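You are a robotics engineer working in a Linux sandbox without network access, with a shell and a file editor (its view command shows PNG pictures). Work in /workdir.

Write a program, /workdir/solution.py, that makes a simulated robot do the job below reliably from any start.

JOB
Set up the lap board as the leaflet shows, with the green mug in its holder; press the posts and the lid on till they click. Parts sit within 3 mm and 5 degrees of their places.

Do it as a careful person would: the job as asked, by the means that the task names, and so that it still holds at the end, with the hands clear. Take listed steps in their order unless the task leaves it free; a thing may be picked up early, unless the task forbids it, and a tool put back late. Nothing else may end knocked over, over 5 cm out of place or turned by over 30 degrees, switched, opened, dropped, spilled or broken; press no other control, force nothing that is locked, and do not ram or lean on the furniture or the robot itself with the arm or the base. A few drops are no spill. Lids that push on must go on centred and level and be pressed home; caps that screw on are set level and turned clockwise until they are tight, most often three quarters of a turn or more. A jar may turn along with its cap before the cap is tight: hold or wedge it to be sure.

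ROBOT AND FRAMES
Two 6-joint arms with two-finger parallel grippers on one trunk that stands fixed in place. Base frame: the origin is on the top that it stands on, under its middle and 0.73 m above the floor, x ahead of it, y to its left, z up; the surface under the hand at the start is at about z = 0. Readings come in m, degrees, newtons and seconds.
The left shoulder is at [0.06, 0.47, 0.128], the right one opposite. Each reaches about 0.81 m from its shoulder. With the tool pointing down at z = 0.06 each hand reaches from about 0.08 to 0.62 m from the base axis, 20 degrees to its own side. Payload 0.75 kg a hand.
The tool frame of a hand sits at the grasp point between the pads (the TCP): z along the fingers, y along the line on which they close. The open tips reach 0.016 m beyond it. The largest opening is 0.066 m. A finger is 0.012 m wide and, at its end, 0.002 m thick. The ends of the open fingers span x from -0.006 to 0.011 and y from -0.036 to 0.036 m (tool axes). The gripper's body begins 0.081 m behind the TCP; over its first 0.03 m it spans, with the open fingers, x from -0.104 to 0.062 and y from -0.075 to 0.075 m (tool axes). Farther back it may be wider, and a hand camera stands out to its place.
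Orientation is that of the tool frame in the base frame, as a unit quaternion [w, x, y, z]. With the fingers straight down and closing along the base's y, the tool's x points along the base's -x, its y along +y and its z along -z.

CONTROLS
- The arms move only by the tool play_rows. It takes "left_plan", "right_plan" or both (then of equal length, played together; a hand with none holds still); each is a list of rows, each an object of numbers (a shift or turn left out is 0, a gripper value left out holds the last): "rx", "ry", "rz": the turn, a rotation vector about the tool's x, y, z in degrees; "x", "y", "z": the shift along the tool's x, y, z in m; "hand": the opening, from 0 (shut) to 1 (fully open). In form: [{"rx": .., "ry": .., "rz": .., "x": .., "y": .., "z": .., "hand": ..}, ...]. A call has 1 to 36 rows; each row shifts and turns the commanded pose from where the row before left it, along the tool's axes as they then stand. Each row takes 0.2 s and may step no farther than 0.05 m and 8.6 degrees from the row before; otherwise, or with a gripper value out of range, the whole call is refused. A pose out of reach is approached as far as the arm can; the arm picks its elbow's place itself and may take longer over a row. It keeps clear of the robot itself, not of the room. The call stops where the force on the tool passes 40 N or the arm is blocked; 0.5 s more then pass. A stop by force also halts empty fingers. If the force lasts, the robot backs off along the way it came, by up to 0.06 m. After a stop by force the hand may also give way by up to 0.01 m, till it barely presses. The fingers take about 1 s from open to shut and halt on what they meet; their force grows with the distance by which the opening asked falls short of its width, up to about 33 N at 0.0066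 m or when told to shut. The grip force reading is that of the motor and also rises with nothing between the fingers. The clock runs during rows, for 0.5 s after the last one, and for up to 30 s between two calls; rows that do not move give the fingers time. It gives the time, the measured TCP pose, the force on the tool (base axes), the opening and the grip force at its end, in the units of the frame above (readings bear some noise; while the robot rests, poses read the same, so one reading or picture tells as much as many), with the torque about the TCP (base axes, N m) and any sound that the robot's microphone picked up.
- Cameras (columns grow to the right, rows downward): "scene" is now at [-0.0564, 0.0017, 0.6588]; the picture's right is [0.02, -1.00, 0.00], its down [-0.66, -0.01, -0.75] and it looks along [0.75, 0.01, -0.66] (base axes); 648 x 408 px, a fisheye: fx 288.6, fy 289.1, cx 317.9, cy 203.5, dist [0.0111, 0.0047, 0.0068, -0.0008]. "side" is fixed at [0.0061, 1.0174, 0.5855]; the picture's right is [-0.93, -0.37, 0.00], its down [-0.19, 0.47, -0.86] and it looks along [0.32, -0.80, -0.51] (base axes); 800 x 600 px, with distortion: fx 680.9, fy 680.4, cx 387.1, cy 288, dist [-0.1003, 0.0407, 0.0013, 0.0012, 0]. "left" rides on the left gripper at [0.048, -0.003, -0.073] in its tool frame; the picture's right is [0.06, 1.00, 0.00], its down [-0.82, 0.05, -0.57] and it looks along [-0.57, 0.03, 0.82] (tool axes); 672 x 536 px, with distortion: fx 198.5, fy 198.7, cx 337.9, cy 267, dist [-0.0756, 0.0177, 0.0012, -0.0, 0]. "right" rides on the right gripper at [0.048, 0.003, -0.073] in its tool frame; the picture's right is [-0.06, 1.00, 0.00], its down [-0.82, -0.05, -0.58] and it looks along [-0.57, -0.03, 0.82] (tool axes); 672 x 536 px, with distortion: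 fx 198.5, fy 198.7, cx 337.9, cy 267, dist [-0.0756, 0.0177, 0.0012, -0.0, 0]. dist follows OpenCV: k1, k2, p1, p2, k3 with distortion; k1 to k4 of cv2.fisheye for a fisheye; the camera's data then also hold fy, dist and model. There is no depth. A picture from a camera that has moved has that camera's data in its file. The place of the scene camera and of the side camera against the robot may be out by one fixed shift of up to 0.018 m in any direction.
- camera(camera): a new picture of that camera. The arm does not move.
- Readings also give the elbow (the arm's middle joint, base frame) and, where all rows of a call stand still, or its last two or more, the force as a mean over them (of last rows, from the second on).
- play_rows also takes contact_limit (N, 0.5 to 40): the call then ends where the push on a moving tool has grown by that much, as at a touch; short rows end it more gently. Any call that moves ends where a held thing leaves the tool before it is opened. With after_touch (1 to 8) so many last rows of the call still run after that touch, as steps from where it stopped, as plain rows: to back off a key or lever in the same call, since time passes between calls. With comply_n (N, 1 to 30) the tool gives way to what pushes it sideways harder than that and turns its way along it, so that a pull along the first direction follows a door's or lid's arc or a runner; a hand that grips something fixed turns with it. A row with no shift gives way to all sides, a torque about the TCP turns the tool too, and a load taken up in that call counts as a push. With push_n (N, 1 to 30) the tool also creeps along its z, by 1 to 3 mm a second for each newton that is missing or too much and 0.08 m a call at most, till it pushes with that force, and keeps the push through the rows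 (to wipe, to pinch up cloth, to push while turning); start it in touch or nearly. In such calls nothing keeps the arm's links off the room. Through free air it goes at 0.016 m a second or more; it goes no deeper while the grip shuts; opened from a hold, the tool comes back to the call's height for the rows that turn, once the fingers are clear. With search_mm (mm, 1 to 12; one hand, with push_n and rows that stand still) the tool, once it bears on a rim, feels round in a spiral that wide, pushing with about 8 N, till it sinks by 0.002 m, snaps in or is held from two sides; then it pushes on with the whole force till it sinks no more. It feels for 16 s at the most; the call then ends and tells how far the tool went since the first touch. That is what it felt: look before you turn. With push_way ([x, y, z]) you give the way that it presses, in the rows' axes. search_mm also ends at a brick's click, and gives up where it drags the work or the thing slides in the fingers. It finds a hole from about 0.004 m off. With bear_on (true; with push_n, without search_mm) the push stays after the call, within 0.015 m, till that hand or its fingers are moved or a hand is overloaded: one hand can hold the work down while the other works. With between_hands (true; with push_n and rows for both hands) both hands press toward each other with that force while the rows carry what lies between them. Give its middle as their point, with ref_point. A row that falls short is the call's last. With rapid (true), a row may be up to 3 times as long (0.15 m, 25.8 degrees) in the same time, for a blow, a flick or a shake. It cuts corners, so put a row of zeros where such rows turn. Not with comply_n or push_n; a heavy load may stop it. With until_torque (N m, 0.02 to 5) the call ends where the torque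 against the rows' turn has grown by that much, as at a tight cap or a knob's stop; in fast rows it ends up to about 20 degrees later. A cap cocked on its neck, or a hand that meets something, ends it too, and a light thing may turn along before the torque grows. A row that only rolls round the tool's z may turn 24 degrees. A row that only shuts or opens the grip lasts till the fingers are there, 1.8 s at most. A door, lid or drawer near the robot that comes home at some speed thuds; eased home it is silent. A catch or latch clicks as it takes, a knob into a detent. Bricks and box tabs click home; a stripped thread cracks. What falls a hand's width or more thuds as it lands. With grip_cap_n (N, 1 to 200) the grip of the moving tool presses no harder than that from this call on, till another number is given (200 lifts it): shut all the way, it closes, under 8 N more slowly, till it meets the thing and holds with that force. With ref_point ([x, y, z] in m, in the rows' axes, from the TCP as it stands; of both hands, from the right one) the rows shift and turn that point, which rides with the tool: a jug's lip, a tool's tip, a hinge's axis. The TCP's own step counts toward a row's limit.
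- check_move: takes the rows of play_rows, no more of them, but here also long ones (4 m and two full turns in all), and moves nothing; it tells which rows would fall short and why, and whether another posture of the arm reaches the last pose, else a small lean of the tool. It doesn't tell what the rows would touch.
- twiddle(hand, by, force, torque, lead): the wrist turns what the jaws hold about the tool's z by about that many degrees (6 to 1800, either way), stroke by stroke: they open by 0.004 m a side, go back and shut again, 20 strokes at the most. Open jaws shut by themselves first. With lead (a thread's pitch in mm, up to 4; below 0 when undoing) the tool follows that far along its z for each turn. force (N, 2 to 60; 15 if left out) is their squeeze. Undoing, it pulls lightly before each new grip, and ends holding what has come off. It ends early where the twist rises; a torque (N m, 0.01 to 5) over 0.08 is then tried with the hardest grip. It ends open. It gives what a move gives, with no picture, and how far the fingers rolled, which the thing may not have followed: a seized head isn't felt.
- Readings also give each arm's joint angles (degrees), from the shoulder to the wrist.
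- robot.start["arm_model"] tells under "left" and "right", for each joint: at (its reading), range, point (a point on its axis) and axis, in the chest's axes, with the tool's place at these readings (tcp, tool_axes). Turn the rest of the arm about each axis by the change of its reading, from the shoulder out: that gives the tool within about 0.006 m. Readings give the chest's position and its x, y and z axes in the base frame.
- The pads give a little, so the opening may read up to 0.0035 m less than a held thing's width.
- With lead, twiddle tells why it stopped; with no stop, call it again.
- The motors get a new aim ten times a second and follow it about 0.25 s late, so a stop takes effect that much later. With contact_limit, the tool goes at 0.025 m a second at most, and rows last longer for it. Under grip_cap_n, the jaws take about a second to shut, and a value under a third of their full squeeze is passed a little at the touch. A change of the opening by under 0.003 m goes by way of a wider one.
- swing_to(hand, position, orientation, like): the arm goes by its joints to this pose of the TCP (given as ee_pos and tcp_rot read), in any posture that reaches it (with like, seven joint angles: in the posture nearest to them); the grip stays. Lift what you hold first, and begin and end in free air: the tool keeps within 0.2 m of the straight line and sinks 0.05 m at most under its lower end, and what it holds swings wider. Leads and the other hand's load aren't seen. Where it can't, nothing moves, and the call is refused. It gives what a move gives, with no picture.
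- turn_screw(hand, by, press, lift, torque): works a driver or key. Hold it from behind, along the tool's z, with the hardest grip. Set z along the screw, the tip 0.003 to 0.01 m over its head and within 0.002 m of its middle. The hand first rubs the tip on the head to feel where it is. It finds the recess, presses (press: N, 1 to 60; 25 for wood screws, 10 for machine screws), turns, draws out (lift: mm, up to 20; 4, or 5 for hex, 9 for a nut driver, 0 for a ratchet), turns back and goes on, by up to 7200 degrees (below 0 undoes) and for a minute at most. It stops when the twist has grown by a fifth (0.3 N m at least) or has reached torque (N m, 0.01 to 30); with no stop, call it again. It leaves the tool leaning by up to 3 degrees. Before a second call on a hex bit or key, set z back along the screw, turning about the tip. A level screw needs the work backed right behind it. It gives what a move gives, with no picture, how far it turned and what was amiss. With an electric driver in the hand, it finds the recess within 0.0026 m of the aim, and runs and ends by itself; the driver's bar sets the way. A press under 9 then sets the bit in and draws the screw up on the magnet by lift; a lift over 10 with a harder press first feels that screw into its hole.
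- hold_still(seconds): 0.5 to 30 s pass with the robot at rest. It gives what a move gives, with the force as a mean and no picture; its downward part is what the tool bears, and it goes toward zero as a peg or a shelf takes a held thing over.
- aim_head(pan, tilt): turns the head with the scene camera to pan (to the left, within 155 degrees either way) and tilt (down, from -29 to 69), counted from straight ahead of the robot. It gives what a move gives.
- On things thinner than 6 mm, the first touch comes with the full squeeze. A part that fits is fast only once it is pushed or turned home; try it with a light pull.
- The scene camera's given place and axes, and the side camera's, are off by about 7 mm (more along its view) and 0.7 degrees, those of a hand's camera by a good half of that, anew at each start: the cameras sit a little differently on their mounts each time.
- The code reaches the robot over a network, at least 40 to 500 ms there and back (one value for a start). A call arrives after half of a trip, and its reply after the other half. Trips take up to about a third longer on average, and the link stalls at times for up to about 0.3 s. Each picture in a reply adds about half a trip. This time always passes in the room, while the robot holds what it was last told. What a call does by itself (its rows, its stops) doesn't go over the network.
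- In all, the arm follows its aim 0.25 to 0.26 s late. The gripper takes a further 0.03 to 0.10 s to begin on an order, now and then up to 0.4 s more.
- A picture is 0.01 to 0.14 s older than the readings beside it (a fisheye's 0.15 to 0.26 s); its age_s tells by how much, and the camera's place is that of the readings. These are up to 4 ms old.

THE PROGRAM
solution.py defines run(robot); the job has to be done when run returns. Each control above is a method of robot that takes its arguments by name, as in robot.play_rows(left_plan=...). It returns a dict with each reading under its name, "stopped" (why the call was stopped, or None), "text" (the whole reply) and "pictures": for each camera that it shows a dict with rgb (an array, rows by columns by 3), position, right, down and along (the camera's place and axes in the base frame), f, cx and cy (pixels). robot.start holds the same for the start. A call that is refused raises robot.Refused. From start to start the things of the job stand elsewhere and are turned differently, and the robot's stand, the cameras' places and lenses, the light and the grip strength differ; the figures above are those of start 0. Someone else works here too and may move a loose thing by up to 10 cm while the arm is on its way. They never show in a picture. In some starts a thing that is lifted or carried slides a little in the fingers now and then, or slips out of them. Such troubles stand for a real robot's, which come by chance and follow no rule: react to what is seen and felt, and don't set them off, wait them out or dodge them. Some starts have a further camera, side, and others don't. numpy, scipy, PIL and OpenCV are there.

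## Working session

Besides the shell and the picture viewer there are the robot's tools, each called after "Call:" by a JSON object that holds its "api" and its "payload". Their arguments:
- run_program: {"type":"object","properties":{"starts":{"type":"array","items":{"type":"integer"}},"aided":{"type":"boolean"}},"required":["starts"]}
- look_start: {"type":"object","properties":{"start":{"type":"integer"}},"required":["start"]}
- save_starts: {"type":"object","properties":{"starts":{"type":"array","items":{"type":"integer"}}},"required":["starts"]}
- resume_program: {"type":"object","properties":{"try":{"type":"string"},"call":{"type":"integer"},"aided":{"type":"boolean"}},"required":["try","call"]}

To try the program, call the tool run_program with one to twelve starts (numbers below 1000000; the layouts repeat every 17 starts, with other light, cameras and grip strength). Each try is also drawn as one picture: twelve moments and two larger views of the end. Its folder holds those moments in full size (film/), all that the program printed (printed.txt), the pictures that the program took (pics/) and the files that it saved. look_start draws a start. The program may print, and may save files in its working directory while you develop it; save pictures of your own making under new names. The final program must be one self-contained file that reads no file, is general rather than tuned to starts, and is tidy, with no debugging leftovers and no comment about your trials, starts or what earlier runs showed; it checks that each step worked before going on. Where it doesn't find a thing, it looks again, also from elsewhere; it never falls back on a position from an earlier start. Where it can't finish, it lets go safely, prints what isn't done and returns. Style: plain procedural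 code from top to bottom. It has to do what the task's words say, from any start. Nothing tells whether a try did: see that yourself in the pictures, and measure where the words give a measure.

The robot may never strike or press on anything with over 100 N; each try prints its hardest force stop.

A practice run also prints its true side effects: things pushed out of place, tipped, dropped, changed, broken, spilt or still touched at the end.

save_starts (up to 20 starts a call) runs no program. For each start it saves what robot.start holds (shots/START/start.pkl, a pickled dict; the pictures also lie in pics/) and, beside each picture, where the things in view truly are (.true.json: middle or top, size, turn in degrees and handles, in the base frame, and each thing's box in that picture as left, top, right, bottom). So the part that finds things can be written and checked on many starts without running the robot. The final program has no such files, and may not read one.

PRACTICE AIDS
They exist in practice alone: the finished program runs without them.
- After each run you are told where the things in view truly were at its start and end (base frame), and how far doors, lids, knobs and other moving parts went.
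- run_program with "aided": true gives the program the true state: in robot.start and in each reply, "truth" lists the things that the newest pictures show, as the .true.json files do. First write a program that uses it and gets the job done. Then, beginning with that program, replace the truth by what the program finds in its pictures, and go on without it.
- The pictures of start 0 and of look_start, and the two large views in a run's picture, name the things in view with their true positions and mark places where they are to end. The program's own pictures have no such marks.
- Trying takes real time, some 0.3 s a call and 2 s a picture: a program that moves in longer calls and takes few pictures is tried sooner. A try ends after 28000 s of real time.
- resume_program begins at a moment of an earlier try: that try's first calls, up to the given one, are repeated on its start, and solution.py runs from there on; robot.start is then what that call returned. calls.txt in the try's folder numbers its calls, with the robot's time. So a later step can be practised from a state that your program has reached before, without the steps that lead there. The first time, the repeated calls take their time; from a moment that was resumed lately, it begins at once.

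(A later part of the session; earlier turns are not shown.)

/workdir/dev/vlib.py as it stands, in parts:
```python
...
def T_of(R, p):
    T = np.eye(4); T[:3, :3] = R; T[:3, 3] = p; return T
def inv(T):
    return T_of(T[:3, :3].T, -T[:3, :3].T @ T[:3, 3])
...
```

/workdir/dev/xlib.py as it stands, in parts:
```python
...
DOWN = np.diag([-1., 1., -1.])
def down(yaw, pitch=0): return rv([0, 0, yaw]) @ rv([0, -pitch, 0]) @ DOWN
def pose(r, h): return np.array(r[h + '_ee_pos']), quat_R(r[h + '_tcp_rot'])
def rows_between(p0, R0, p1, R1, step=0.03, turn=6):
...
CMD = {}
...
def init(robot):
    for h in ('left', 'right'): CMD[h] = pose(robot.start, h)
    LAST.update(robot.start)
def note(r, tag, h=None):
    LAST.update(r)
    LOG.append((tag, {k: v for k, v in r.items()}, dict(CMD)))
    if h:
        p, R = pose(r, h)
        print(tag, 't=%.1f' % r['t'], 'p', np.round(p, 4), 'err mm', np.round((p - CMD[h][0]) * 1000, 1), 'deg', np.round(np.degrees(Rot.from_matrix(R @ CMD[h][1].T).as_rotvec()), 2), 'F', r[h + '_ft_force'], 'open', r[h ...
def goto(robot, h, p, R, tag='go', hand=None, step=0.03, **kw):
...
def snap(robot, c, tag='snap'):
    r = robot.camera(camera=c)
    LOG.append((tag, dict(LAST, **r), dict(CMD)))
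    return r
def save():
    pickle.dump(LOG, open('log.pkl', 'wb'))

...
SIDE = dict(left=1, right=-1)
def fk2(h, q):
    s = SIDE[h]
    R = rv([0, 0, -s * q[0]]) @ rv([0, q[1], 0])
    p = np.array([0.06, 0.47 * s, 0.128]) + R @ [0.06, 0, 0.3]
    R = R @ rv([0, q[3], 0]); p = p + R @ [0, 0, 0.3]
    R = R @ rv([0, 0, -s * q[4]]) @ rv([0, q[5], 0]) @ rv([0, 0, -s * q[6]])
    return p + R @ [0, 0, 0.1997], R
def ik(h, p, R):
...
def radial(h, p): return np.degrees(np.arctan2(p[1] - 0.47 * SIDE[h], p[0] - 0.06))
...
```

View /workdir/tmp/a.png

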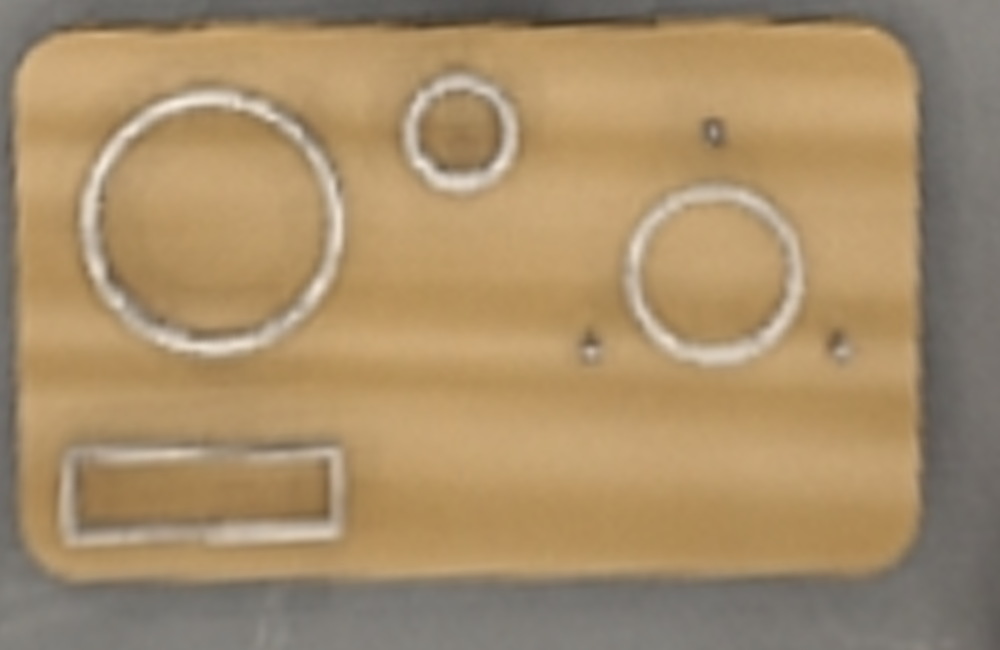

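View /workdir/tmp/b.png

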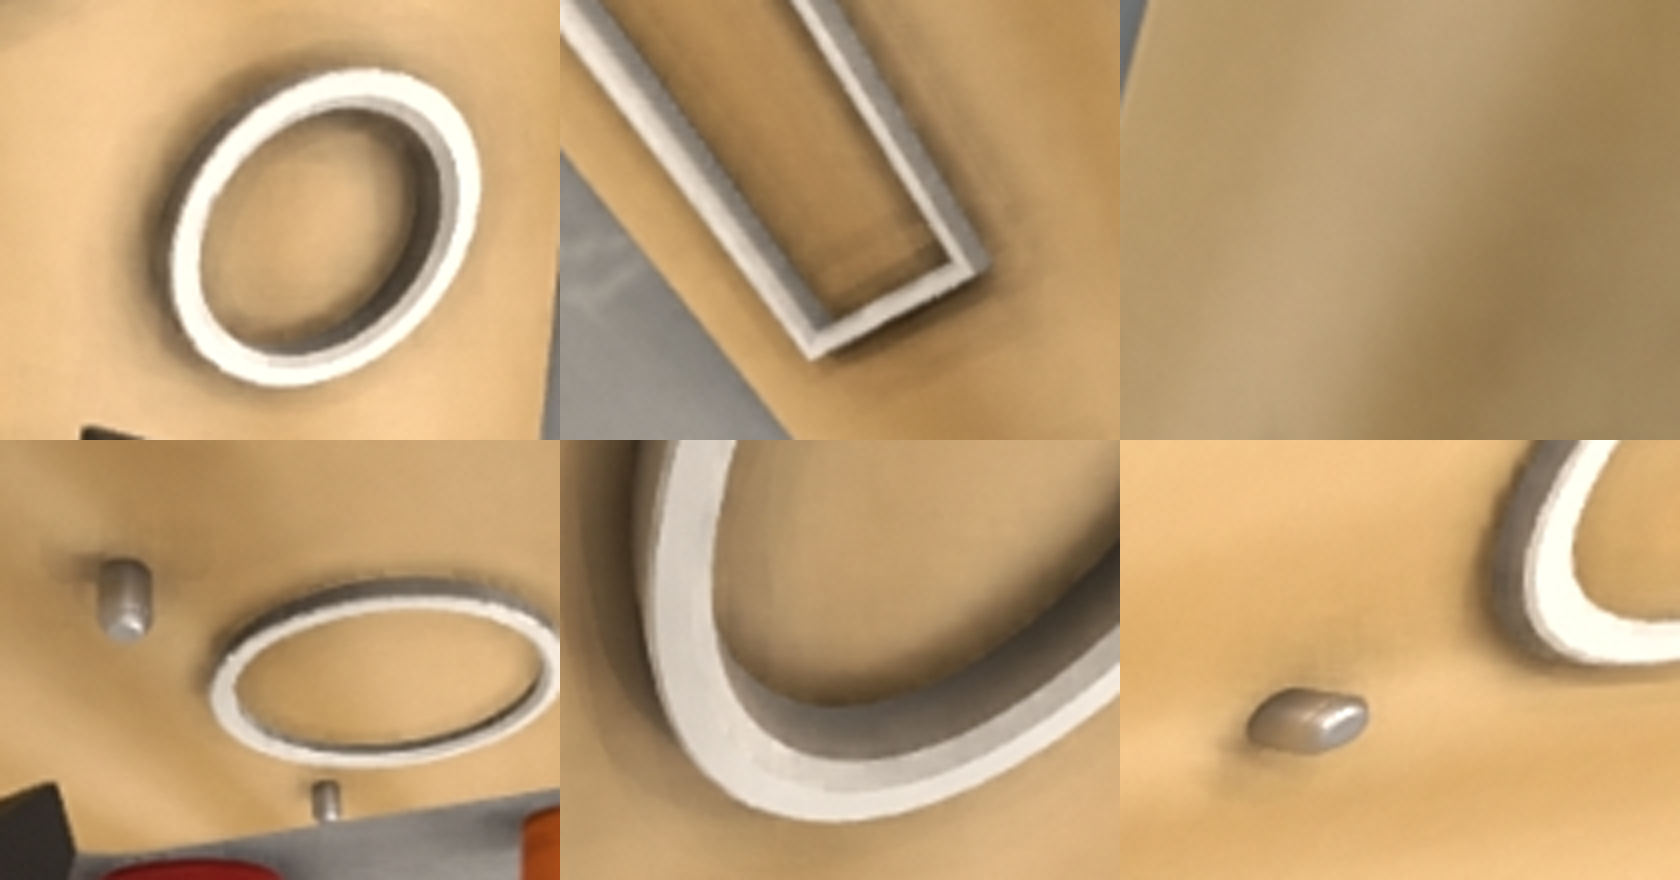

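```bash
cd /workdir; cat > dev/e3.py <<'EOF'

def jgo(robot, h, qs, tag):
    rows = []
    for q in qs:
        p, R = fk2(h, q); rows += rows_between(*CMD[h], p, R); CMD[h] = (p, R)
    r = robot.play_rows(**{h + '_plan': rows}); note(r, tag + ' ' + h)

def run(robot):
    init(robot); s = robot.start
    rng = np.random.default_rng(int(s['left_ee_pos'][0] * 1e4))
    for h in ('right', 'left'):
        goto(robot, h, CMD[h][0] * [1, 1, 0] + [0, 0, 0.28], down(0, 15))
        goto(robot, h, [0.4, 0.47 * SIDE[h], 0.3], down(0, 15))
    for h in ('right', 'left'):
        if s['left_ee_pos'][1] < 0.25:
            goto(robot, h, [0.55, 0.47 * SIDE[h], 0.45], down(0, 85))
            for o in (1, 0.6, 0.3, 0.0):
                goto(robot, h, *CMD[h], hand=o, tag='open'); note(robot.hold_still(seconds=0.5), 'hold', h); snap(robot, h, 'fingers')
            goto(robot, h, [0.4, 0.47 * SIDE[h], 0.3], down(0, 15), hand=1)
        goto(robot, h, [0.3, 0.1 * SIDE[h], 0.28], down(radial(h, [0.3, 0.1 * SIDE[h]]), 10))
        for t, pitch in (([0.25, 0.1 * SIDE[h], 0.13], 0), ([0.3, -0.08 * SIDE[h], 0.13], 40)):
            goto(robot, h, t, down(radial(h, t), pitch))
            q0 = ik(h, *CMD[h]); d = np.zeros(7)
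            for i in range(40):
                d = np.clip(d + rng.normal(size=7) * rng.choice([0.3, 0.8, 2]) * [1, 1, 0, 1, 1, 1, 1], -3, 3)
                jgo(robot, h, [q0 + d], 'step')
                if i % 8 == 0: note(robot.hold_still(seconds=1), 'hold ' + h)
            for i in range(8):
                d = rng.normal(size=7) * [1, 1, 0, 1, 1, 1, 1]
                a = np.array([1, 1, 0, 1.5, 1, 1, 1])
                jgo(robot, h, [q0 + d + a * k for k in (1.2, -1, 0.8, -0.6, 0.4, -0.2, 0)], 'dither')
        goto(robot, h, [0.3, 0.1 * SIDE[h], 0.28], down(radial(h, [0.3, 0.1 * SIDE[h]]), 10))
        goto(robot, h, [0.4, 0.47 * SIDE[h], 0.3], down(0, 15))
    save()
EOF
cat dev/xlib.py dev/e3.py > solution.py
```

```text
(no output)
```

Call:
{"api": "run_program", "payload": {"starts": [4,12,0]}}

```text
start 4: the program ran to its end; ended at 318 s after 254 calls; force stops 0; side effects: none; picture: runs/005_start4/film.png
truly, at the start (base frame, m): lap board middle [0.196, -0.028, 0.014], turned 86.0 degrees; holder ring middle [0.445, 0.415, 0.008], turned 88.0 degrees; grip pad middle [0.431, -0.454, 0.006], turned 106.0 degrees; trial mug middle [0.503, -0.326, 0.063], turned 141.0 degrees; long straw middle [0.329, -0.374, 0.1], turned -67.0 degrees; scoop bowl middle [0.338, 0.247, 0.023], turned -69.0 degrees; pill cup middle [0.169, 0.239, 0.019], turned -113.0 degrees; thick-handled spoon middle [0.322, -0.268, 0.013], turned 0.0 degrees; holder post middle [0.279, 0.405, 0.04], turned 74.0 degrees; holder post middle [0.474, 0.272, 0.04], turned -143.0 degrees; holder post middle [0.158, 0.383, 0.04], turned 45.0 degrees; mug lid middle [0.142, -0.301, 0.016], turned -75.0 degrees; straw block middle [0.329, -0.374, 0.023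], turned -67.0 degrees; leaflet middle [0.541, -0.025, 0.133], turned -89.0 degrees; cutlery grip middle [0.35, -0.826, 0.054], turned -99.0 degrees
truly, at the end (base frame, m): lap board middle [0.196, -0.028, 0.014], turned 86.0 degrees; holder ring middle [0.445, 0.415, 0.008], turned 88.0 degrees; grip pad middle [0.431, -0.454, 0.006], turned 106.0 degrees; trial mug middle [0.503, -0.326, 0.063], turned 141.0 degrees; long straw middle [0.329, -0.374, 0.1], turned -67.0 degrees; scoop bowl middle [0.338, 0.247, 0.023], turned -69.0 degrees; pill cup middle [0.169, 0.239, 0.019], turned -113.0 degrees; thick-handled spoon middle [0.322, -0.268, 0.013], turned 0.0 degrees; holder post middle [0.279, 0.405, 0.04], turned 74.0 degrees; holder post middle [0.474, 0.272, 0.04], turned -143.0 degrees; holder post middle [0.158, 0.383, 0.04], turned 45.0 degrees; mug lid middle [0.142, -0.301, 0.016], turned -75.0 degrees; straw block middle [0.329, -0.374, 0.023], turned -67.0 degrees; cutlery grip middle [0.35, -0.826, 0.054], turned -99.0 degrees
1001  0.1317] err mm [ 4.2 -0.1  1.7] deg [-0.54 -0.87 -0.14] F [0.5, -0.3, 1.5] open 0.0658 0.1 stop None []
go t=90.6 p [0.3025 0.0744 0.1209] err mm [ 2.5 -5.6 -9.1] deg [-1.92  0.15 -0.32] F [-2.1, -3.8, 0.8] open 0.0658 0.1 stop None []
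go t=159.5 p [ 0.2999 -0.0959  0.2668] err mm [ -0.1   4.1 -13.2] deg [-2.01  0.42  0.04] F [0.1, -0.3, -1.9] open 0.0658 0.0 stop None []
go t=162.7 p [ 0.3969 -0.468   0.2984] err mm [-3.1  2.  -1.6] deg [0.   0.41 0.  ] F [-2.7, -0.3, -1.6] open 0.0658 0.0 stop None []
go t=165.9 p [0.5474 0.4731 0.4519] err mm [-2.6  3.1  1.9] deg [-0.87  0.35  0.44] F [-0.3, 0.0, 0.4] open 0.066 0.0 stop None []
open t=166.7 p [0.5475 0.4727 0.4517] err mm [-2.5  2.7  1.7] deg [-1.04  0.27  0.29] F [-0.1, -0.4, 0.5] open 0.066 0.1 stop None []
hold t=167.8 p [0.5475 0.4727 0.4515] err mm [-2.5  2.7  1.5] deg [-1.04  0.43  0.29] F [-0.2, -0.7, 1.1] open 0.066 0.0 stop None []
open t=169.2 p [0.5483 0.472  0.4531] err mm [-1.7  2.   3.1] deg [-1.05 -0.22  0.13] F [-0.1, 0.0, 0.6] open 0.04 0.0 stop None []
hold t=170.3 p [0.5483 0.472  0.4528] err mm [-1.7  2.   2.8] deg [-1.06 -0.22 -0.04] F [0.4, 0.3, 1.2] open 0.04 0.1 stop None []
open t=171.5 p [0.548  0.4721 0.4507] err mm [-2.   2.1  0.7] deg [-0.32  0.35  0.01] F [-0.8, 0.1, -1.0] open 0.02 0.0 stop None []
hold t=172.6 p [0.5481 0.4721 0.4506] err mm [-1.9  2.1  0.6] deg [-0.33  0.43 -0.15] F [-0.4, 1.1, -0.4] open 0.02 0.0 stop None []
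open t=173.8 p [0.5483 0.472  0.4516] err mm [-1.7  2.   1.6] deg [-0.97  0.11  0.04] F [-0.4, -0.2, 1.5] open 0.0 25.4 stop None []
hold t=175.0 p [0.5483 0.472  0.4513] err mm [-1.7  2.   1.3] deg [-0.97  0.11  0.04] F [0.0, 0.6, 0.8] open 0.0 25.8 stop None []
go t=178.2 p [0.3968 0.4702 0.2977] err mm [-3.2  0.2 -2.3] deg [-0.92  0.07 -0.01] F [-2.2, -0.2, -2.0] open 0.066 0.0 stop None []
go t=181.4 p [0.2984 0.1011 0.2786] err mm [-1.6  1.1 -1.4] deg [ 0.41 -0.25  0.65] F [-3.2, 3.2, -1.7] open 0.066 0.1 stop None []
go t=183.2 p [0.252  0.0974 0.1355] err mm [ 2.  -2.6  5.5] deg [-0.38 -0.84  0.56] F [0.7, -0.3, 0.9] open 0.066 0.0 stop None []
go t=246.3 p [ 0.3023 -0.0758  0.1269] err mm [ 2.3  4.2 -3.1] deg [ 1.46 -0.16  0.22] F [-1.1, 3.8, -1.1] open 0.066 0.1 stop None []
go t=315.1 p [0.2985 0.096  0.2718] err mm [-1.5 -4.  -8.2] deg [1.38 0.51 0.28] F [-0.1, -0.1, -1.3] open 0.066 0.1 stop None []
go t=318.2 p [0.3966 0.4678 0.2964] err mm [-3.4 -2.2 -3.6] deg [-0.47  0.75  0.05] F [-2.5, 0.1, -2.9] open 0.066 0.1 stop None []

start 12: the program ran to its end; ended at 321 s after 226 calls; force stops 0; side effects: none; picture: runs/005_start12/film.png
truly, at the start (base frame, m): lap board middle [0.268, 0.08, 0.014], turned 2.0 degrees; holder ring middle [0.112, 0.315, 0.008], turned 153.0 degrees; grip pad middle [0.096, -0.344, 0.006], turned 166.0 degrees; trial mug middle [0.391, -0.4, 0.063], turned -136.0 degrees; long straw middle [0.393, -0.267, 0.1], turned -113.0 degrees; scoop bowl middle [0.359, 0.37, 0.023], turned -86.0 degrees; pill cup middle [0.524, 0.395, 0.019], turned -81.0 degrees; thick-handled spoon middle [0.309, -0.111, 0.013], turned -1.0 degrees; holder post middle [0.48, 0.32, 0.04], turned 85.0 degrees; holder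 post middle [0.198, 0.565, 0.04], turned 168.0 degrees; holder post middle [0.271, 0.504, 0.04], turned -15.0 degrees; mug lid middle [0.095, -0.174, 0.016], turned -2.0 degrees; straw block middle [0.393, -0.267, 0.023], turned -113.0 degrees; cutlery grip middle [0.35, -0.726, 0.054], turned -99.0 degrees; cutlery grip middle [0.35, -0.794, 0.054], turned -94.0 degrees; cutlery grip middle [0.35, -0.862, 0.054], turned -84.0 degrees
truly, at the end (base frame, m): lap board middle [0.268, 0.08, 0.014], turned 2.0 degrees; holder ring middle [0.112, 0.315, 0.008], turned 153.0 degrees; grip pad middle [0.096, -0.344, 0.006], turned 166.0 degrees; trial mug middle [0.391, -0.4, 0.063], turned -136.0 degrees; long straw middle [0.393, -0.267, 0.1], turned -113.0 degrees; scoop bowl middle [0.359, 0.37, 0.023], turned -86.0 degrees; pill cup middle [0.524, 0.395, 0.019], turned -81.0 degrees; thick-handled spoon middle [0.309, -0.111, 0.013], turned -1.0 degrees; holder post middle [0.48, 0.32, 0.04], turned 85.0 degrees; holder post middle [0.198, 0.565, 0.04], turned 168.0 degrees; holder post middle [0.271, 0.504, 0.04], turned -15.0 degrees; mug lid middle [0.095, -0.174, 0.016], turned -2.0 degrees; straw block middle [0.393, -0.267, 0.023], turned -113.0 degrees; cutlery grip middle [0.35, -0.726, 0.054], turned -99.0 degrees; cutlery grip middle [0.35, -0.794, 0.054], turned -94.0 degrees
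go t=1.4 p [ 0.3934 -0.4697  0.2735] err mm [-1.4 -0.1 -6.5] deg [ 0.03  1.11 -0.23] F [0.4, 0.7, -0.7] open 0.066 0.0 stop None []
go t=2.4 p [ 0.3962 -0.4695  0.2981] err mm [-3.8  0.5 -1.9] deg [-0.01 -0.06  0.11] F [-2.6, -0.5, -2.0] open 0.066 0.1 stop None []
go t=3.8 p [0.3665 0.4675 0.2798] err mm [ 0.9  0.4 -0.2] deg [0.08 0.3  0.24] F [2.2, 0.7, 1.2] open 0.066 0.0 stop None []
go t=4.9 p [0.396  0.4673 0.2969] err mm [-4.  -2.7 -3.1] deg [0.11 0.07 0.01] F [-1.5, -0.8, -1.9] open 0.066 0.0 stop None []
go t=8.3 p [ 0.2997 -0.1027  0.275 ] err mm [-0.3 -2.7 -5. ] deg [-1.08 -0.48 -0.59] F [-1.3, -2.6, -3.2] open 0.066 0.0 stop None []
go t=10.3 p [ 0.2546 -0.1023  0.1292] err mm [ 4.6 -2.3 -0.8] deg [-0.52 -1.12 -0.14] F [-0.4, -0.3, 0.6] open 0.066 0.0 stop None []
go t=83.3 p [0.3009 0.0724 0.12  ] err mm [  0.9  -7.6 -10. ] deg [-2.11 -0.03 -0.24] F [-1.1, -3.9, -0.1] open 0.066 0.1 stop None []
go t=160.7 p [ 0.2996 -0.0973  0.2659] err mm [ -0.4   2.7 -14.1] deg [-1.95  0.06  0.02] F [0.7, 0.5, -0.9] open 0.066 0.0 stop None []
go t=164.1 p [ 0.398  -0.4664  0.2994] err mm [-2.   3.6 -0.6] deg [-0.21  0.07 -0.14] F [-2.9, 0.4, -0.8] open 0.066 0.1 stop None []
go t=167.5 p [0.3009 0.1004 0.2759] err mm [ 0.9  0.4 -4.1] deg [ 0.92 -0.25  0.83] F [-2.8, 2.7, -2.6] open 0.066 0.0 stop None []
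go t=169.5 p [0.253  0.1007 0.1305] err mm [3.  0.7 0.5] deg [ 0.39 -0.91  0.3 ] F [-0.4, -0.8, 1.6] open 0.066 0.0 stop None []
go t=241.8 p [ 0.3039 -0.0739  0.1203] err mm [ 3.9  6.1 -9.7] deg [2.   0.14 0.5 ] F [-1.6, 4.0, 0.3] open 0.066 0.1 stop None []
go t=317.9 p [0.3    0.0983 0.2668] err mm [  0.   -1.7 -13.2] deg [1.64 0.24 0.11] F [-0.1, -0.3, -1.1] open 0.066 0.1 stop None []
go t=321.3 p [0.3965 0.469  0.2999] err mm [-3.5 -1.  -0.1] deg [ 0.13  0.18 -0.1 ] F [-2.0, -0.3, -2.2] open 0.066 0.1 stop None []

start 0: the program ran to its end; ended at 316 s after 226 calls; force stops 0; side effects: none; picture: runs/005_start0/film.png
truly, at the start (base frame, m): lap board middle [0.297, 0.054, 0.014], turned -179.0 degrees; holder ring middle [0.47, 0.519, 0.008], turned 31.0 degrees; grip pad middle [0.502, -0.334, 0.006], turned -47.0 degrees; trial mug middle [0.403, -0.169, 0.063], turned 132.0 degrees; long straw middle [0.344, -0.337, 0.1], turned -92.0 degrees; scoop bowl middle [0.277, 0.293, 0.023], turned -2.0 degrees; pill cup middle [0.498, 0.39, 0.019], turned -41.0 degrees; thick-handled spoon middle [0.227, -0.207, 0.013], turned 178.0 degrees; holder post middle [0.193, 0.39, 0.04], turned 113.0 degrees; holder post middle [0.202, 0.21, 0.04], turned 85.0 degrees; holder post middle [0.389, 0.313, 0.04], turned 128.0 degrees; mug lid middle [0.158, -0.304, 0.016], turned -70.0 degrees; leaflet middle [0.604, 0.074, 0.133], turned -90.0 degrees; straw block middle [0.344, -0.337, 0.023], turned -92.0 degrees
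truly, at the end (base frame, m): lap board middle [0.297, 0.054, 0.014], turned -179.0 degrees; holder ring middle [0.47, 0.519, 0.008], turned 31.0 degrees; grip pad middle [0.502, -0.334, 0.006], turned -47.0 degrees; trial mug middle [0.403, -0.169, 0.063], turned 132.0 degrees; long straw middle [0.344, -0.337, 0.1], turned -92.0 degrees; scoop bowl middle [0.277, 0.293, 0.023], turned -2.0 degrees; pill cup middle [0.498, 0.39, 0.019], turned -41.0 degrees; thick-handled spoon middle [0.227, -0.207, 0.013], turned 178.0 degrees; holder post middle [0.193, 0.39, 0.04], turned 113.0 degrees; holder post middle [0.202, 0.21, 0.04], turned 85.0 degrees; holder post middle [0.389, 0.313, 0.04], turned 128.0 degrees; mug lid middle [0.158, -0.304, 0.016], turned -70.0 degrees; straw block middle [0.344, -0.337, 0.023], turned -92.0 degrees; cutlery grip middle [0.35, -0.726, 0.054], turned -99.0 degrees; cutlery grip middle [0.35, -0.794, 0.054], turned -94.0 degrees
go t=1.3 p [ 0.3486 -0.0457  0.2678] err mm [  1.2   2.3 -12.2] deg [-0.84  0.99  0.24] F [1.3, -0.2, -0.8] open 0.0662 0.0 stop None []
go t=5.0 p [ 0.3968 -0.4692  0.2946] err mm [-3.2  0.8 -5.4] deg [ 1.05  0.52 -0.09] F [0.2, 1.0, 0.4] open 0.0662 0.0 stop None []
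go t=6.3 p [0.3841 0.3597 0.2787] err mm [ 2.4  0.7 -1.3] deg [ 0.01  0.52 -0.11] F [2.3, -0.8, 2.5] open 0.066 0.1 stop None []
go t=7.9 p [0.3974 0.4699 0.3001] err mm [-2.6 -0.1  0.1] deg [-0.37  0.3   0.18] F [-2.2, -0.2, -1.7] open 0.066 0.1 stop None []
go t=11.2 p [ 0.2983 -0.1042  0.2815] err mm [-1.7 -4.2  1.5] deg [ 0.15 -0.07 -0.71] F [-1.1, -2.4, -2.4] open 0.0662 0.0 stop None []
go t=13.1 p [ 0.2539 -0.1015  0.1351] err mm [ 3.9 -1.5  5.1] deg [ 0.61 -0.57 -0.56] F [-0.7, 0.8, 0.6] open 0.0662 0.0 stop None []
go t=83.1 p [0.3023 0.0749 0.1293] err mm [ 2.3 -5.1 -0.7] deg [-0.55  0.05 -0.33] F [-1.5, -3.6, 0.0] open 0.0662 0.0 stop None []
go t=158.3 p [ 0.2961 -0.0967  0.2721] err mm [-3.9  3.3 -7.9] deg [-0.61  0.27 -0.1 ] F [0.2, 0.4, -1.8] open 0.0662 0.0 stop None []
go t=161.9 p [ 0.3952 -0.4701  0.2955] err mm [-4.8 -0.1 -4.5] deg [1.26 0.64 0.05] F [-0.6, 0.0, -1.1] open 0.0662 0.1 stop None []
go t=165.2 p [0.2987 0.1018 0.275 ] err mm [-1.3  1.8 -5. ] deg [ 0.72 -0.16  0.65] F [-3.3, 3.1, -2.0] open 0.066 0.2 stop None []
go t=167.1 p [0.2536 0.1014 0.1322] err mm [3.6 1.4 2.2] deg [-0.03 -0.92  0.3 ] F [0.3, -0.6, 1.1] open 0.066 0.1 stop None []
go t=237.8 p [ 0.3033 -0.0715  0.1229] err mm [ 3.3  8.5 -7.1] deg [ 1.85 -0.42  0.26] F [-1.4, 3.5, -0.4] open 0.066 0.0 stop None []
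go t=312.8 p [0.3008 0.0977 0.266 ] err mm [  0.8  -2.3 -14. ] deg [ 1.5   0.17 -0.21] F [-0.1, -0.1, -2.3] open 0.066 0.0 stop None []
go t=316.2 p [0.3968 0.4682 0.2969] err mm [-3.2 -1.8 -3.1] deg [-0.14  0.07  0.21] F [-2.4, 0.4, -1.9] open 0.066 0.1 stop None []
```

```bash
cd /workdir; ls -l --time-style=full-iso runs/*/log.pkl
```

```text
-rw-r--r-- 1 agent agent 13066704 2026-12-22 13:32:38.514274325 +0000 runs/003_start4/log.pkl
-rw-r--r-- 1 agent agent 75075128 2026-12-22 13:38:29.538285178 +0000 runs/004_start4/log.pkl
-rw-r--r-- 1 agent agent   460599 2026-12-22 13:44:11.887498448 +0000 runs/005_start0/log.pkl
-rw-r--r-- 1 agent agent   460418 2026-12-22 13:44:24.859056383 +0000 runs/005_start12/log.pkl
-rw-r--r-- 1 agent agent  9153858 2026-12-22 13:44:40.638296652 +0000 runs/005_start4/log.pkl
```

```bash
cd /workdir; df -h . | tail -1; cat > dev/plot.py <<'EOF'
import numpy as np, cv2
COL=[(200,0,0),(0,140,0),(0,0,220),(0,160,220),(160,0,160),(0,0,0),(160,160,0)]
def scat(series,title='',xr=None,yr=None,W=330,H=260,line=False):
    im=np.full((H,W,3),255,np.uint8)
    X=np.concatenate([s[0] for s in series]);Y=np.concatenate([s[1] for s in series])
    xr=xr or (X.min(),X.max()+1e-9); yr=yr or (Y.min(),Y.max()+1e-9)
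    f=lambda x,y:(int(35+(x-xr[0])/(xr[1]-xr[0])*(W-45)),int(H-20-(y-yr[0])/(yr[1]-yr[0])*(H-40)))
    for k in np.linspace(0,1,5):
        x=xr[0]+k*(xr[1]-xr[0]);y=yr[0]+k*(yr[1]-yr[0])
        cv2.line(im,f(x,yr[0]),f(x,yr[1]),(220,)*3);cv2.line(im,f(xr[0],y),f(xr[1],y),(220,)*3)
        cv2.putText(im,'%.3g'%x,(f(x,0)[0]-15,H-5),0,0.35,(0,0,0));cv2.putText(im,'%.3g'%y,(0,f(0,y)[1]+4),0,0.35,(0,0,0))
    for i,s in enumerate(series):
        pts=[f(x,y) for x,y in zip(*s[:2])]
        for p in pts: cv2.circle(im,p,2,COL[i%7],-1)
        if line and pts: cv2.polylines(im,[np.array(pts)],False,COL[i%7])
    cv2.putText(im,title,(40,14),0,0.45,(0,0,0)); return im
def grid(ims,cols,out):
    while len(ims)%cols: ims.append(ims[0]*0+255)
    cv2.imwrite(out,np.vstack([np.hstack(ims[i:i+cols]) for i in range(0,len(ims),cols)]))
EOF
cat > tmp/fr.py <<'EOF'
import sys; sys.path.insert(0,'dev')
from xlib import *
from plot import *
ims=[]
for st,h in ((4,'left'),(4,'right'),(12,'right'),(0,'right')):
    L=pickle.load(open(f'runs/005_start{st}/log.pkl','rb'))
    D=[];prev=None;k=0
    for tag,r,c in L:
        qm=ik(h,*pose(r,h)); qc=ik(h,*c[h])
        if qm is None or qc is None: continue
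        if tag in('step '+h,'dither '+h,'hold '+h):
            D.append((('step','','dither','hold').index(tag.split()[0])+(tag[0]=='s' and qc[5]<55),qm-prev,qc-qm))
        prev=qm
    for j in (0,1,3,4,5,6):
        ims.append(scat([([d[1][j] for d in D if d[0]==k],[d[2][j] for d in D if d[0]==k]) for k in range(4)],f'{st} {h} j{j} cmd-meas vs move',(-2,2),(-2,2) if j==3 else (-1,1)))
grid(ims,6,'tmp/a.png')
EOF
python3 tmp/fr.py
```

```text
/dev/vda        252G  1.7G   80G   2% /
```

View /workdir/tmp/a.png

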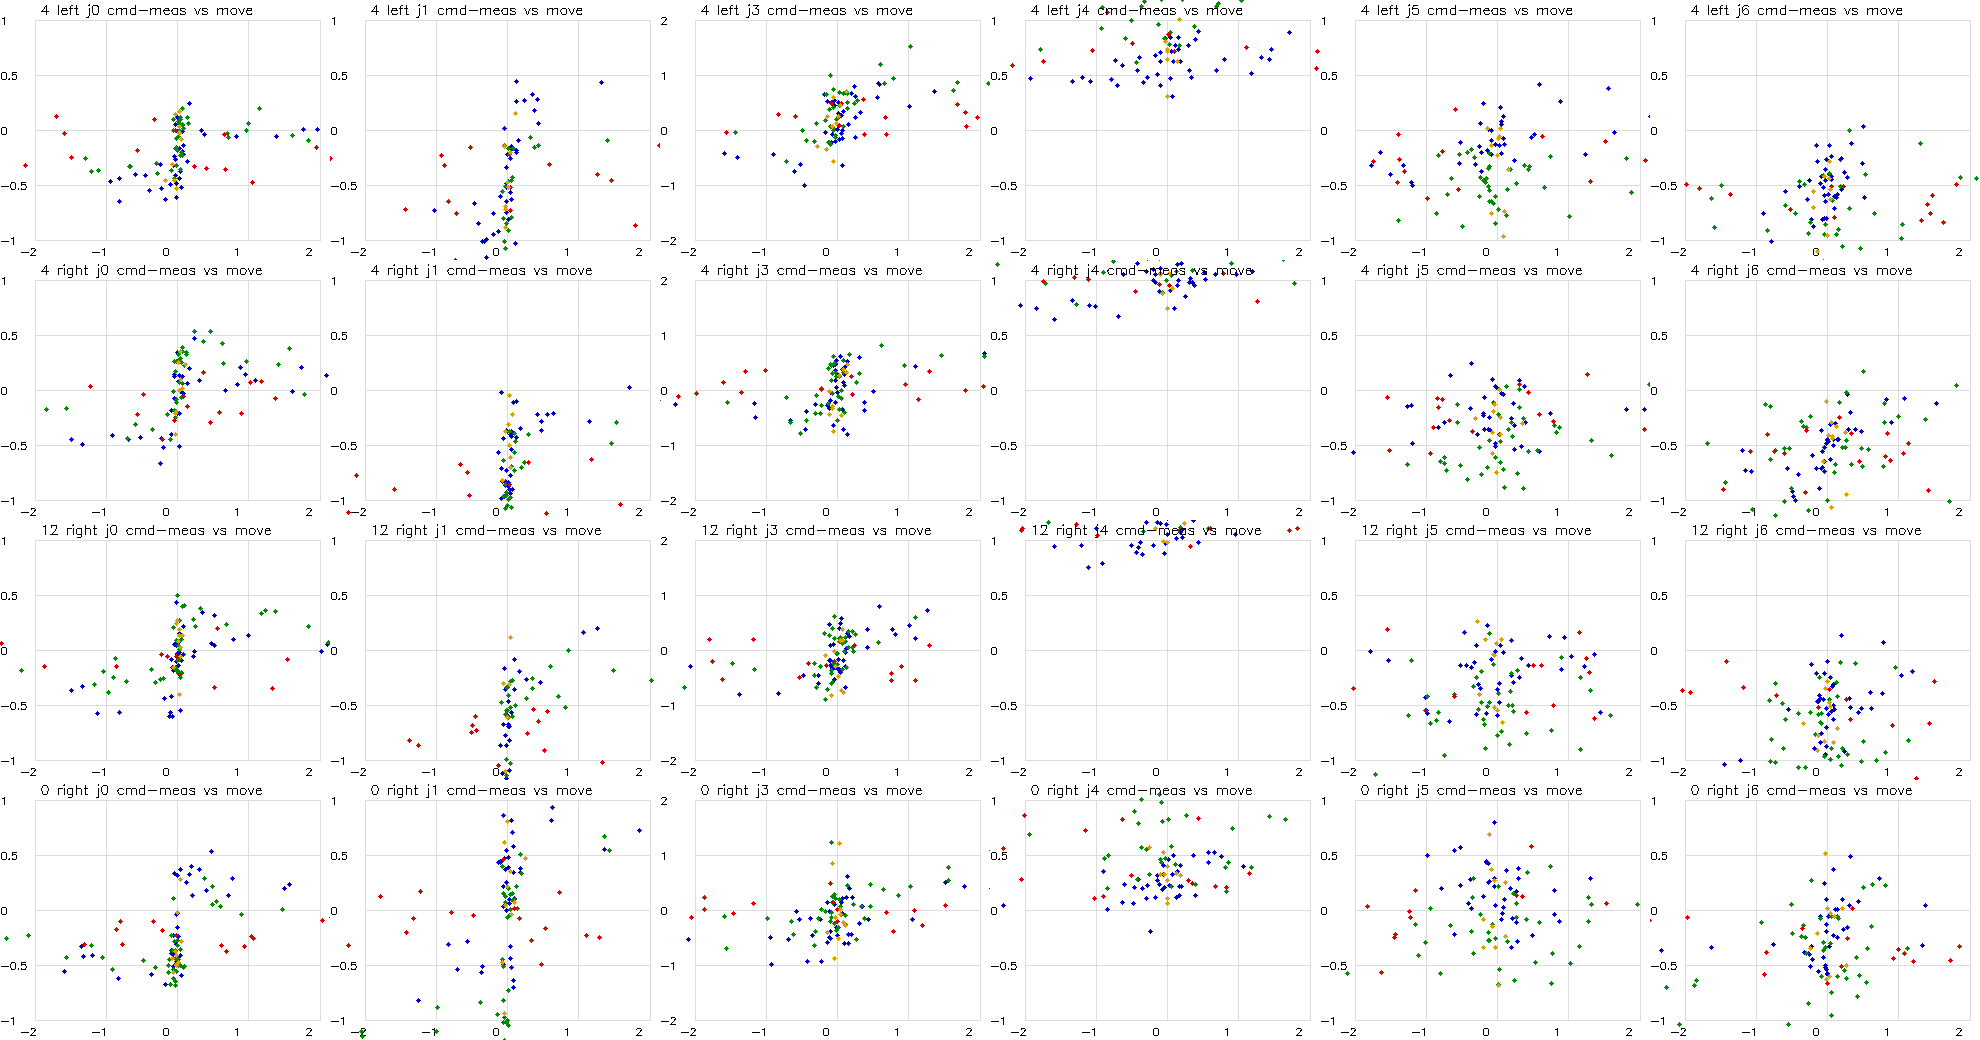

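```bash
cd /workdir; cat > tmp/fr.py <<'EOF'
import sys; sys.path.insert(0,'dev')
from xlib import *
from vlib import *
from plot import *
from scipy.optimize import least_squares
def qbest(r,h):
    q0=np.array(r[h+'_joint angles']);p,R=pose(r,h)
    def f(q):
        p2,R2=fk2(h,q)
        return np.r_[(q-q0)/0.03,(p2-p)/0.0001,np.degrees(Rot.from_matrix(R2@R.T).as_rotvec())/0.04]
    return least_squares(f,q0,method='lm').x
ims=[]
for st,h in ((4,'left'),(4,'right'),(12,'right'),(0,'right')):
    L=pickle.load(open(f'runs/005_start{st}/log.pkl','rb'))
    s=pickle.load(open(f'shots/{st}/start.pkl','rb'))
    p,R=pose(s,h)
    q=qbest(s,h)
    print(p,np.degrees(Rot.from_matrix(R@DOWN.T).as_rotvec()))
    A=T_of(DOWN,p+[0,0,0.008])@inv(T_of(R,p))
    D=[];prev=None;k=0
    for tag,r,c in L:
        if tag=='fingers': continue
        T=A@T_of(c[h][1],c[h][0])
        qm=qbest(r,h); qc=ik(h,T[:3,3],T[:3,:3])
        if qm is None or qc is None: continue
        if tag in('step '+h,'dither '+h,'hold '+h):
            D.append((('step','','dither','hold').index(tag.split()[0])+(tag[0]=='s' and qc[5]<55),qm-prev,qc-qm))
            if st==12 and len(D)<54: print(tag[:4],np.round((qc-pc)[[0,1,3,4,5,6]],2),np.round((qm-prev)[[0,1,3,4,5,6]],2),np.round((qc-qm)[[0,1,3,4,5,6]],2),r[h+'_ft_force'])
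        prev=qm;pc=qc
    for j in (0,1,3,4,5,6):
        ims.append(scat([([d[1][j] for d in D if d[0]==k],[d[2][j] for d in D if d[0]==k]) for k in range(4)],f'{st} {h} j{j} cmd-meas vs move',(-2,2),(-2,2) if j in (1,3) else (-1,1)))
grid(ims,6,'tmp/a.png')
EOF
python3 tmp/fr.py
```

```text
[0.3566 0.2178 0.2139] [ 0.8021083   0.91669519 -0.3437607 ]
[ 0.3946 -0.469   0.2108] [-0.11458755  1.14587549  0.2291751 ]
[ 0.3948 -0.4696  0.2021] [ 0.11458766  1.14587663 -0.11458766]
step [ 0.2  -0.24 -0.44  0.28 -0.14  0.59] [0.1  0.09 0.13 0.14 0.04 0.61] [ 0.63 -0.89 -0.78  0.26  0.16  0.23] [-1.0, -2.4, -0.7]
hold [0. 0. 0. 0. 0. 0.] [ 0.03 -0.01 -0.03  0.22 -0.16 -0.01] [ 0.59 -0.88 -0.75  0.04  0.32  0.23] [-1.1, -0.6, 0.5]
step [-0.44 -0.85  1.84 -1.52 -2.04  1.22] [-0.05  0.04  0.98 -1.12 -1.97  0.8 ] [ 0.2  -1.77  0.1  -0.36  0.26  0.65] [2.1, 3.2, 0.2]
step [ 0.61  0.1   0.2  -0.88  0.31  0.26] [-0.01 -0.03  0.36 -0.91  0.24  0.2 ] [ 0.82 -1.65 -0.06 -0.33  0.32  0.71] [0.8, 1.9, -0.9]
step [-0.57 -0.52  0.39  0.47  1.23 -0.39] [ 0.01 -0.13  0.15  0.2   1.37  0.09] [ 0.25 -2.04  0.18 -0.06  0.18  0.23] [1.6, 3.5, -0.8]
step [0.97 0.01 1.02 0.03 0.9  1.34] [ 0.49 -0.16  1.12  0.07  0.71  1.12] [ 0.73 -1.86  0.09 -0.1   0.37  0.45] [1.7, 3.1, -0.3]
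step [ 0.53  2.83 -2.38 -1.32 -1.55 -0.02] [ 0.78  1.32 -1.44 -1.24 -0.92  0.31] [ 0.48 -0.35 -0.85 -0.19 -0.26  0.12] [-0.7, -2.7, -0.1]
step [-0.74 -0.21 -1.58  0.6   1.3  -0.01] [-0.03  0.2  -1.99  0.3   1.38 -0.02] [-0.23 -0.76 -0.44  0.11 -0.34  0.13] [-1.4, -2.5, -0.5]
step [-0.02  0.24 -0.05 -0.33  0.29 -0.  ] [-0.22  0.25 -0.16  0.05  0.13  0.01] [-0.03 -0.77 -0.34 -0.28 -0.18  0.12] [-1.8, -2.8, -0.6]
step [ 0.59  1.43 -0.41 -0.3  -1.32 -0.  ] [ 0.03  0.99 -0.14 -0.4  -1.68 -0.02] [ 0.53 -0.33 -0.61 -0.18  0.18  0.13] [-0.6, -1.6, 0.8]
hold [0. 0. 0. 0. 0. 0.] [ 0.04  0.04  0.   -0.01 -0.03  0.02] [ 0.49 -0.37 -0.61 -0.17  0.2   0.12] [-0.8, -2.6, 0.4]
step [ 1.03 -0.61 -1.14 -0.06 -0.54 -0.02] [ 0.98  0.09 -0.89 -0.01 -0.2   0.02] [ 0.54 -1.07 -0.86 -0.22 -0.13  0.08] [-0.6, -1.1, -1.3]
step [-1.82 -0.65  2.76  2.6  -1.26  0.05] [-1.29  0.01  1.21  2.25 -0.92 -0.01] [ 0.01 -1.73  0.69  0.13 -0.46  0.14] [1.4, 2.9, 0.2]
step [-1.05  0.35 -1.03 -0.35 -0.17 -0.01] [-0.86 -0.03 -0.02 -0.21 -0.27  0.01] [-0.18 -1.35 -0.32 -0.   -0.37  0.11] [-0.2, -0.4, -1.2]
step [-0.15  0.14  0.05  0.04 -0.   -0.35] [-0.11  0.01 -0.   -0.   -0.41 -0.  ] [-0.22 -1.23 -0.27  0.04  0.05 -0.24] [-0.1, 0.1, 0.5]
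step [ 0.38  0.24 -0.42  0.21  0.22  0.27] [-0.01 -0.01 -0.01  0.33  0.   -0.02] [ 0.17 -0.98 -0.68 -0.08  0.26  0.06] [-1.0, -1.4, -0.6]
step [ 2.31  0.5  -0.33 -0.53  1.   -0.51] [ 2.04  0.15 -0.34 -0.36  0.96 -0.11] [ 0.44 -0.63 -0.66 -0.25  0.3  -0.34] [-1.2, -1.2, 0.1]
step [-0.54 -1.28  1.14 -0.43  0.61  0.59] [-0.03  0.01 -0.   -0.46  0.97 -0.09] [-0.06 -1.91  0.48 -0.22 -0.06  0.34] [1.1, 1.4, 0.0]
step [-1.44 -0.39  0.95 -1.51  0.02 -0.63] [-1.48 -0.13  1.05 -1.6  -0.12 -0.03] [-0.03 -2.18  0.39 -0.13  0.08 -0.26] [1.5, 3.8, -0.1]
hold [0. 0. 0. 0. 0. 0.] [ 0.   -0.05  0.04 -0.11 -0.    0.01] [-0.03 -2.13  0.35 -0.01  0.08 -0.28] [0.6, 3.6, -0.7]
step [-0.27  0.25 -0.38  0.11  0.01 -0.11] [-0.11  0.01 -0.02 -0.02  0.11 -0.1 ] [-0.19 -1.88 -0.02  0.12 -0.02 -0.29] [-0.6, -0.5, -1.4]
step [ 1.29 -1.45  0.35 -0.13 -1.08  0.75] [ 0.37 -1.07  0.04  0.1  -0.68  0.  ] [ 0.73 -2.26  0.3  -0.12 -0.42  0.46] [0.8, 1.5, -0.2]
step [ 1.66  0.48  0.42 -0.01 -0.02 -0.56] [ 1.97 -0.    0.4  -0.08 -0.5   0.13] [ 0.42 -1.78  0.31 -0.05  0.06 -0.23] [1.8, 2.0, -1.0]
step [-0.14 -1.6   1.02  0.84 -0.74  0.59] [-0.03 -1.23  0.64  0.88 -0.32 -0.05] [ 0.31 -2.15  0.69 -0.09 -0.36  0.41] [2.4, 3.2, 0.6]
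step [ 0.6   0.71  0.35 -0.6   0.   -0.  ] [ 0.49 -0.09  0.76 -0.48 -0.25  0.31] [ 0.42 -1.35  0.28 -0.21 -0.1   0.09] [0.4, 2.8, 0.0]
step [-0.09  0.13 -0.29  0.16 -0.   -0.1 ] [ 0.02 -0.02  0.07 -0.02  0.07  0.01] [ 0.31 -1.2  -0.09 -0.03 -0.17 -0.02] [0.3, -0.5, -1.0]
step [ 0.13 -1.09 -0.9   0.15  0.29 -1.6 ] [-0.01 -0.32 -0.48  0.14  0.23 -1.19] [ 0.45 -1.96 -0.51 -0.02 -0.1  -0.43] [-0.3, 0.1, -0.8]
step [ 0.08 -1.05 -4.14 -0.6  -0.28 -4.32] [-0.01 -0.98 -4.25 -0.41 -0.03 -4.41] [ 0.54 -2.03 -0.4  -0.21 -0.35 -0.34] [0.2, 0.7, -0.4]
hold [0. 0. 0. 0. 0. 0.] [ 0.02 -0.05 -0.1  -0.01  0.   -0.09] [ 0.52 -1.98 -0.3  -0.2  -0.35 -0.24] [1.0, -0.3, -1.2]
step [-0.03  1.36  0.01  1.62  3.55  0.1 ] [-0.02 -0.    0.02  1.31  2.9  -0.07] [ 0.52 -0.61 -0.31  0.12  0.3  -0.07] [-0.5, -1.0, -0.6]
step [ 0.01 -0.64 -0.    2.26 -0.03  0.51] [ 0.11  0.08 -0.06  2.    0.49  0.16] [ 0.42 -1.33 -0.25  0.38 -0.23  0.28] [-0.3, -1.0, -1.4]
step [ 0.01 -1.15  0.91  0.6  -1.31  0.21] [-0.01 -0.33  0.15  0.88 -1.09  0.49] [ 0.44 -2.14  0.51  0.09 -0.45  0.  ] [1.5, 4.2, -0.2]
step [-0.48  0.76 -0.3  -0.09  1.56  0.61] [ 0.02 -0.05  0.1   0.01  0.99  0.53] [-0.06 -1.34  0.11 -0.02  0.12  0.08] [0.1, 0.5, 0.7]
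step [-1.15  0.19 -0.63  0.14  1.13  0.29] [-1.09  0.02 -0.12  0.12  1.26  0.17] [-0.12 -1.16 -0.4  -0.   -0.01  0.19] [-0.5, -2.7, -0.8]
step [ 0.69 -0.95 -0.    0.42 -4.15  1.13] [-0.01  0.01 -0.15  0.4  -3.77  0.94] [ 0.57 -2.12 -0.25  0.02 -0.4   0.39] [0.2, 0.3, -1.3]
step [ 0.49  0.01  0.23 -0.01  0.07  0.1 ] [ 0.51 -0.05 -0.02 -0.01 -0.38  0.4 ] [ 0.56 -2.07  0.    0.01  0.05  0.09] [1.3, 1.0, -0.6]
step [ 0.18  0.    0.32  0.72 -0.15 -0.02] [ 0.25 -0.    0.14  0.45 -0.28 -0.04] [ 0.48 -2.07  0.18  0.28  0.17  0.11] [1.5, 3.1, 0.5]
hold [0. 0. 0. 0. 0. 0.] [ 0.03 -0.07  0.09  0.01 -0.02  0.01] [ 0.45 -2.    0.1   0.26  0.2   0.1 ] [2.4, 3.4, 0.3]
step [ 0.23  0.01 -0.55  0.11 -0.36  0.89] [ 0.21 -0.02  0.    0.22 -0.41  0.72] [ 0.47 -1.98 -0.45  0.16  0.24  0.27] [0.3, 1.4, -1.0]
step [ 0.05  0.4   0.01  0.25  0.09 -0.16] [ 0.02 -0.   -0.03  0.2   0.29 -0.01] [ 0.5  -1.58 -0.41  0.2   0.04  0.12] [0.2, -0.1, -1.5]
step [-0.01  0.5  -0.01  0.01  0.16  0.28] [ 0.01  0.01 -0.    0.2  -0.11 -0.01] [ 0.48 -1.09 -0.41  0.01  0.32  0.41] [0.2, -0.7, -0.8]
step [-0.06  2.78  0.02 -2.97  0.1  -2.3 ] [ 0.03  2.26  0.02 -2.7   0.35 -1.4 ] [ 0.38 -0.57 -0.41 -0.26  0.06 -0.49] [-0.9, -2.5, 0.4]
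step [-0.01  0.25  0.   -0.14 -0.39 -0.04] [ 0.01  0.47 -0.02 -0.19 -0.27 -0.2 ] [ 0.37 -0.8  -0.39 -0.2  -0.05 -0.34] [-0.6, -3.1, -0.7]
step [-0.   -0.38  0.7  -0.85 -0.28 -0.18] [ 0.01  0.   -0.05 -0.99 -0.07 -0.58] [ 0.36 -1.18  0.35 -0.06 -0.27  0.06] [0.3, -0.1, 0.8]
step [-0.06  0.3  -0.31  0.01  0.43 -0.03] [-0.01  0.02  0.03 -0.1   0.08  0.01] [ 0.31 -0.89  0.01  0.05  0.08  0.02] [0.2, -0.5, 0.4]
dith [-2.55 -0.08  3.55  0.12  2.56  1.8 ] [-2.63  0.48  3.77  0.29  2.64  1.58] [ 0.4  -1.45 -0.21 -0.12 -0.    0.25] [-0.7, -0.6, -1.5]
dith [ 0.96 -0.23 -1.83  1.95 -0.85 -0.02] [ 1.32 -0.44 -1.82  1.86 -0.52  0.36] [ 0.04 -1.25 -0.22 -0.03 -0.34 -0.13] [-0.5, -0.9, -1.1]
dith [ 0.14  0.47  0.76 -1.01  1.6  -0.02] [-0.02  0.4   1.16 -0.95  1.19 -0.25] [ 0.19 -1.17 -0.62 -0.1   0.08  0.1 ] [-1.3, -0.7, -0.5]
dith [-1.79 -0.63  0.28  0.24  1.4  -1.79] [-1.85 -0.5  -0.05  0.17  1.14 -1.9 ] [ 0.26 -1.31 -0.29 -0.03  0.34  0.22] [1.2, 3.0, -0.2]
dith [ 0.32 -0.29  0.43 -2.09 -3.24  2.39] [ 0.52 -0.43  0.73 -2.08 -3.26  2.8 ] [ 0.05 -1.17 -0.59 -0.04  0.36 -0.19] [1.1, 1.3, 0.2]
dith [ 0.08  0.42 -0.49  1.71  0.23 -0.34] [-0.21  0.33 -0.5   1.7   0.59 -0.7 ] [ 0.35 -1.08 -0.58 -0.03  0.    0.16] [-0.3, -1.6, -0.7]
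dith [ 0.86 -1.63 -1.66  0.59 -1.23 -1.1 ] [ 0.58 -1.33 -1.68  0.59 -1.49 -1.4 ] [ 0.63 -1.38 -0.56 -0.03  0.26  0.46] [0.0, -0.7, -1.2]
dith [-3.12  0.77  2.23 -1.95  3.42  0.84] [-2.72  0.52  2.49 -2.    3.2   1.34] [ 0.23 -1.13 -0.81  0.01  0.48 -0.03] [-0.2, -0.5, -1.9]
[ 0.3474 -0.048   0.212 ] [-1.03127075  0.80209947  0.5729282 ]
```

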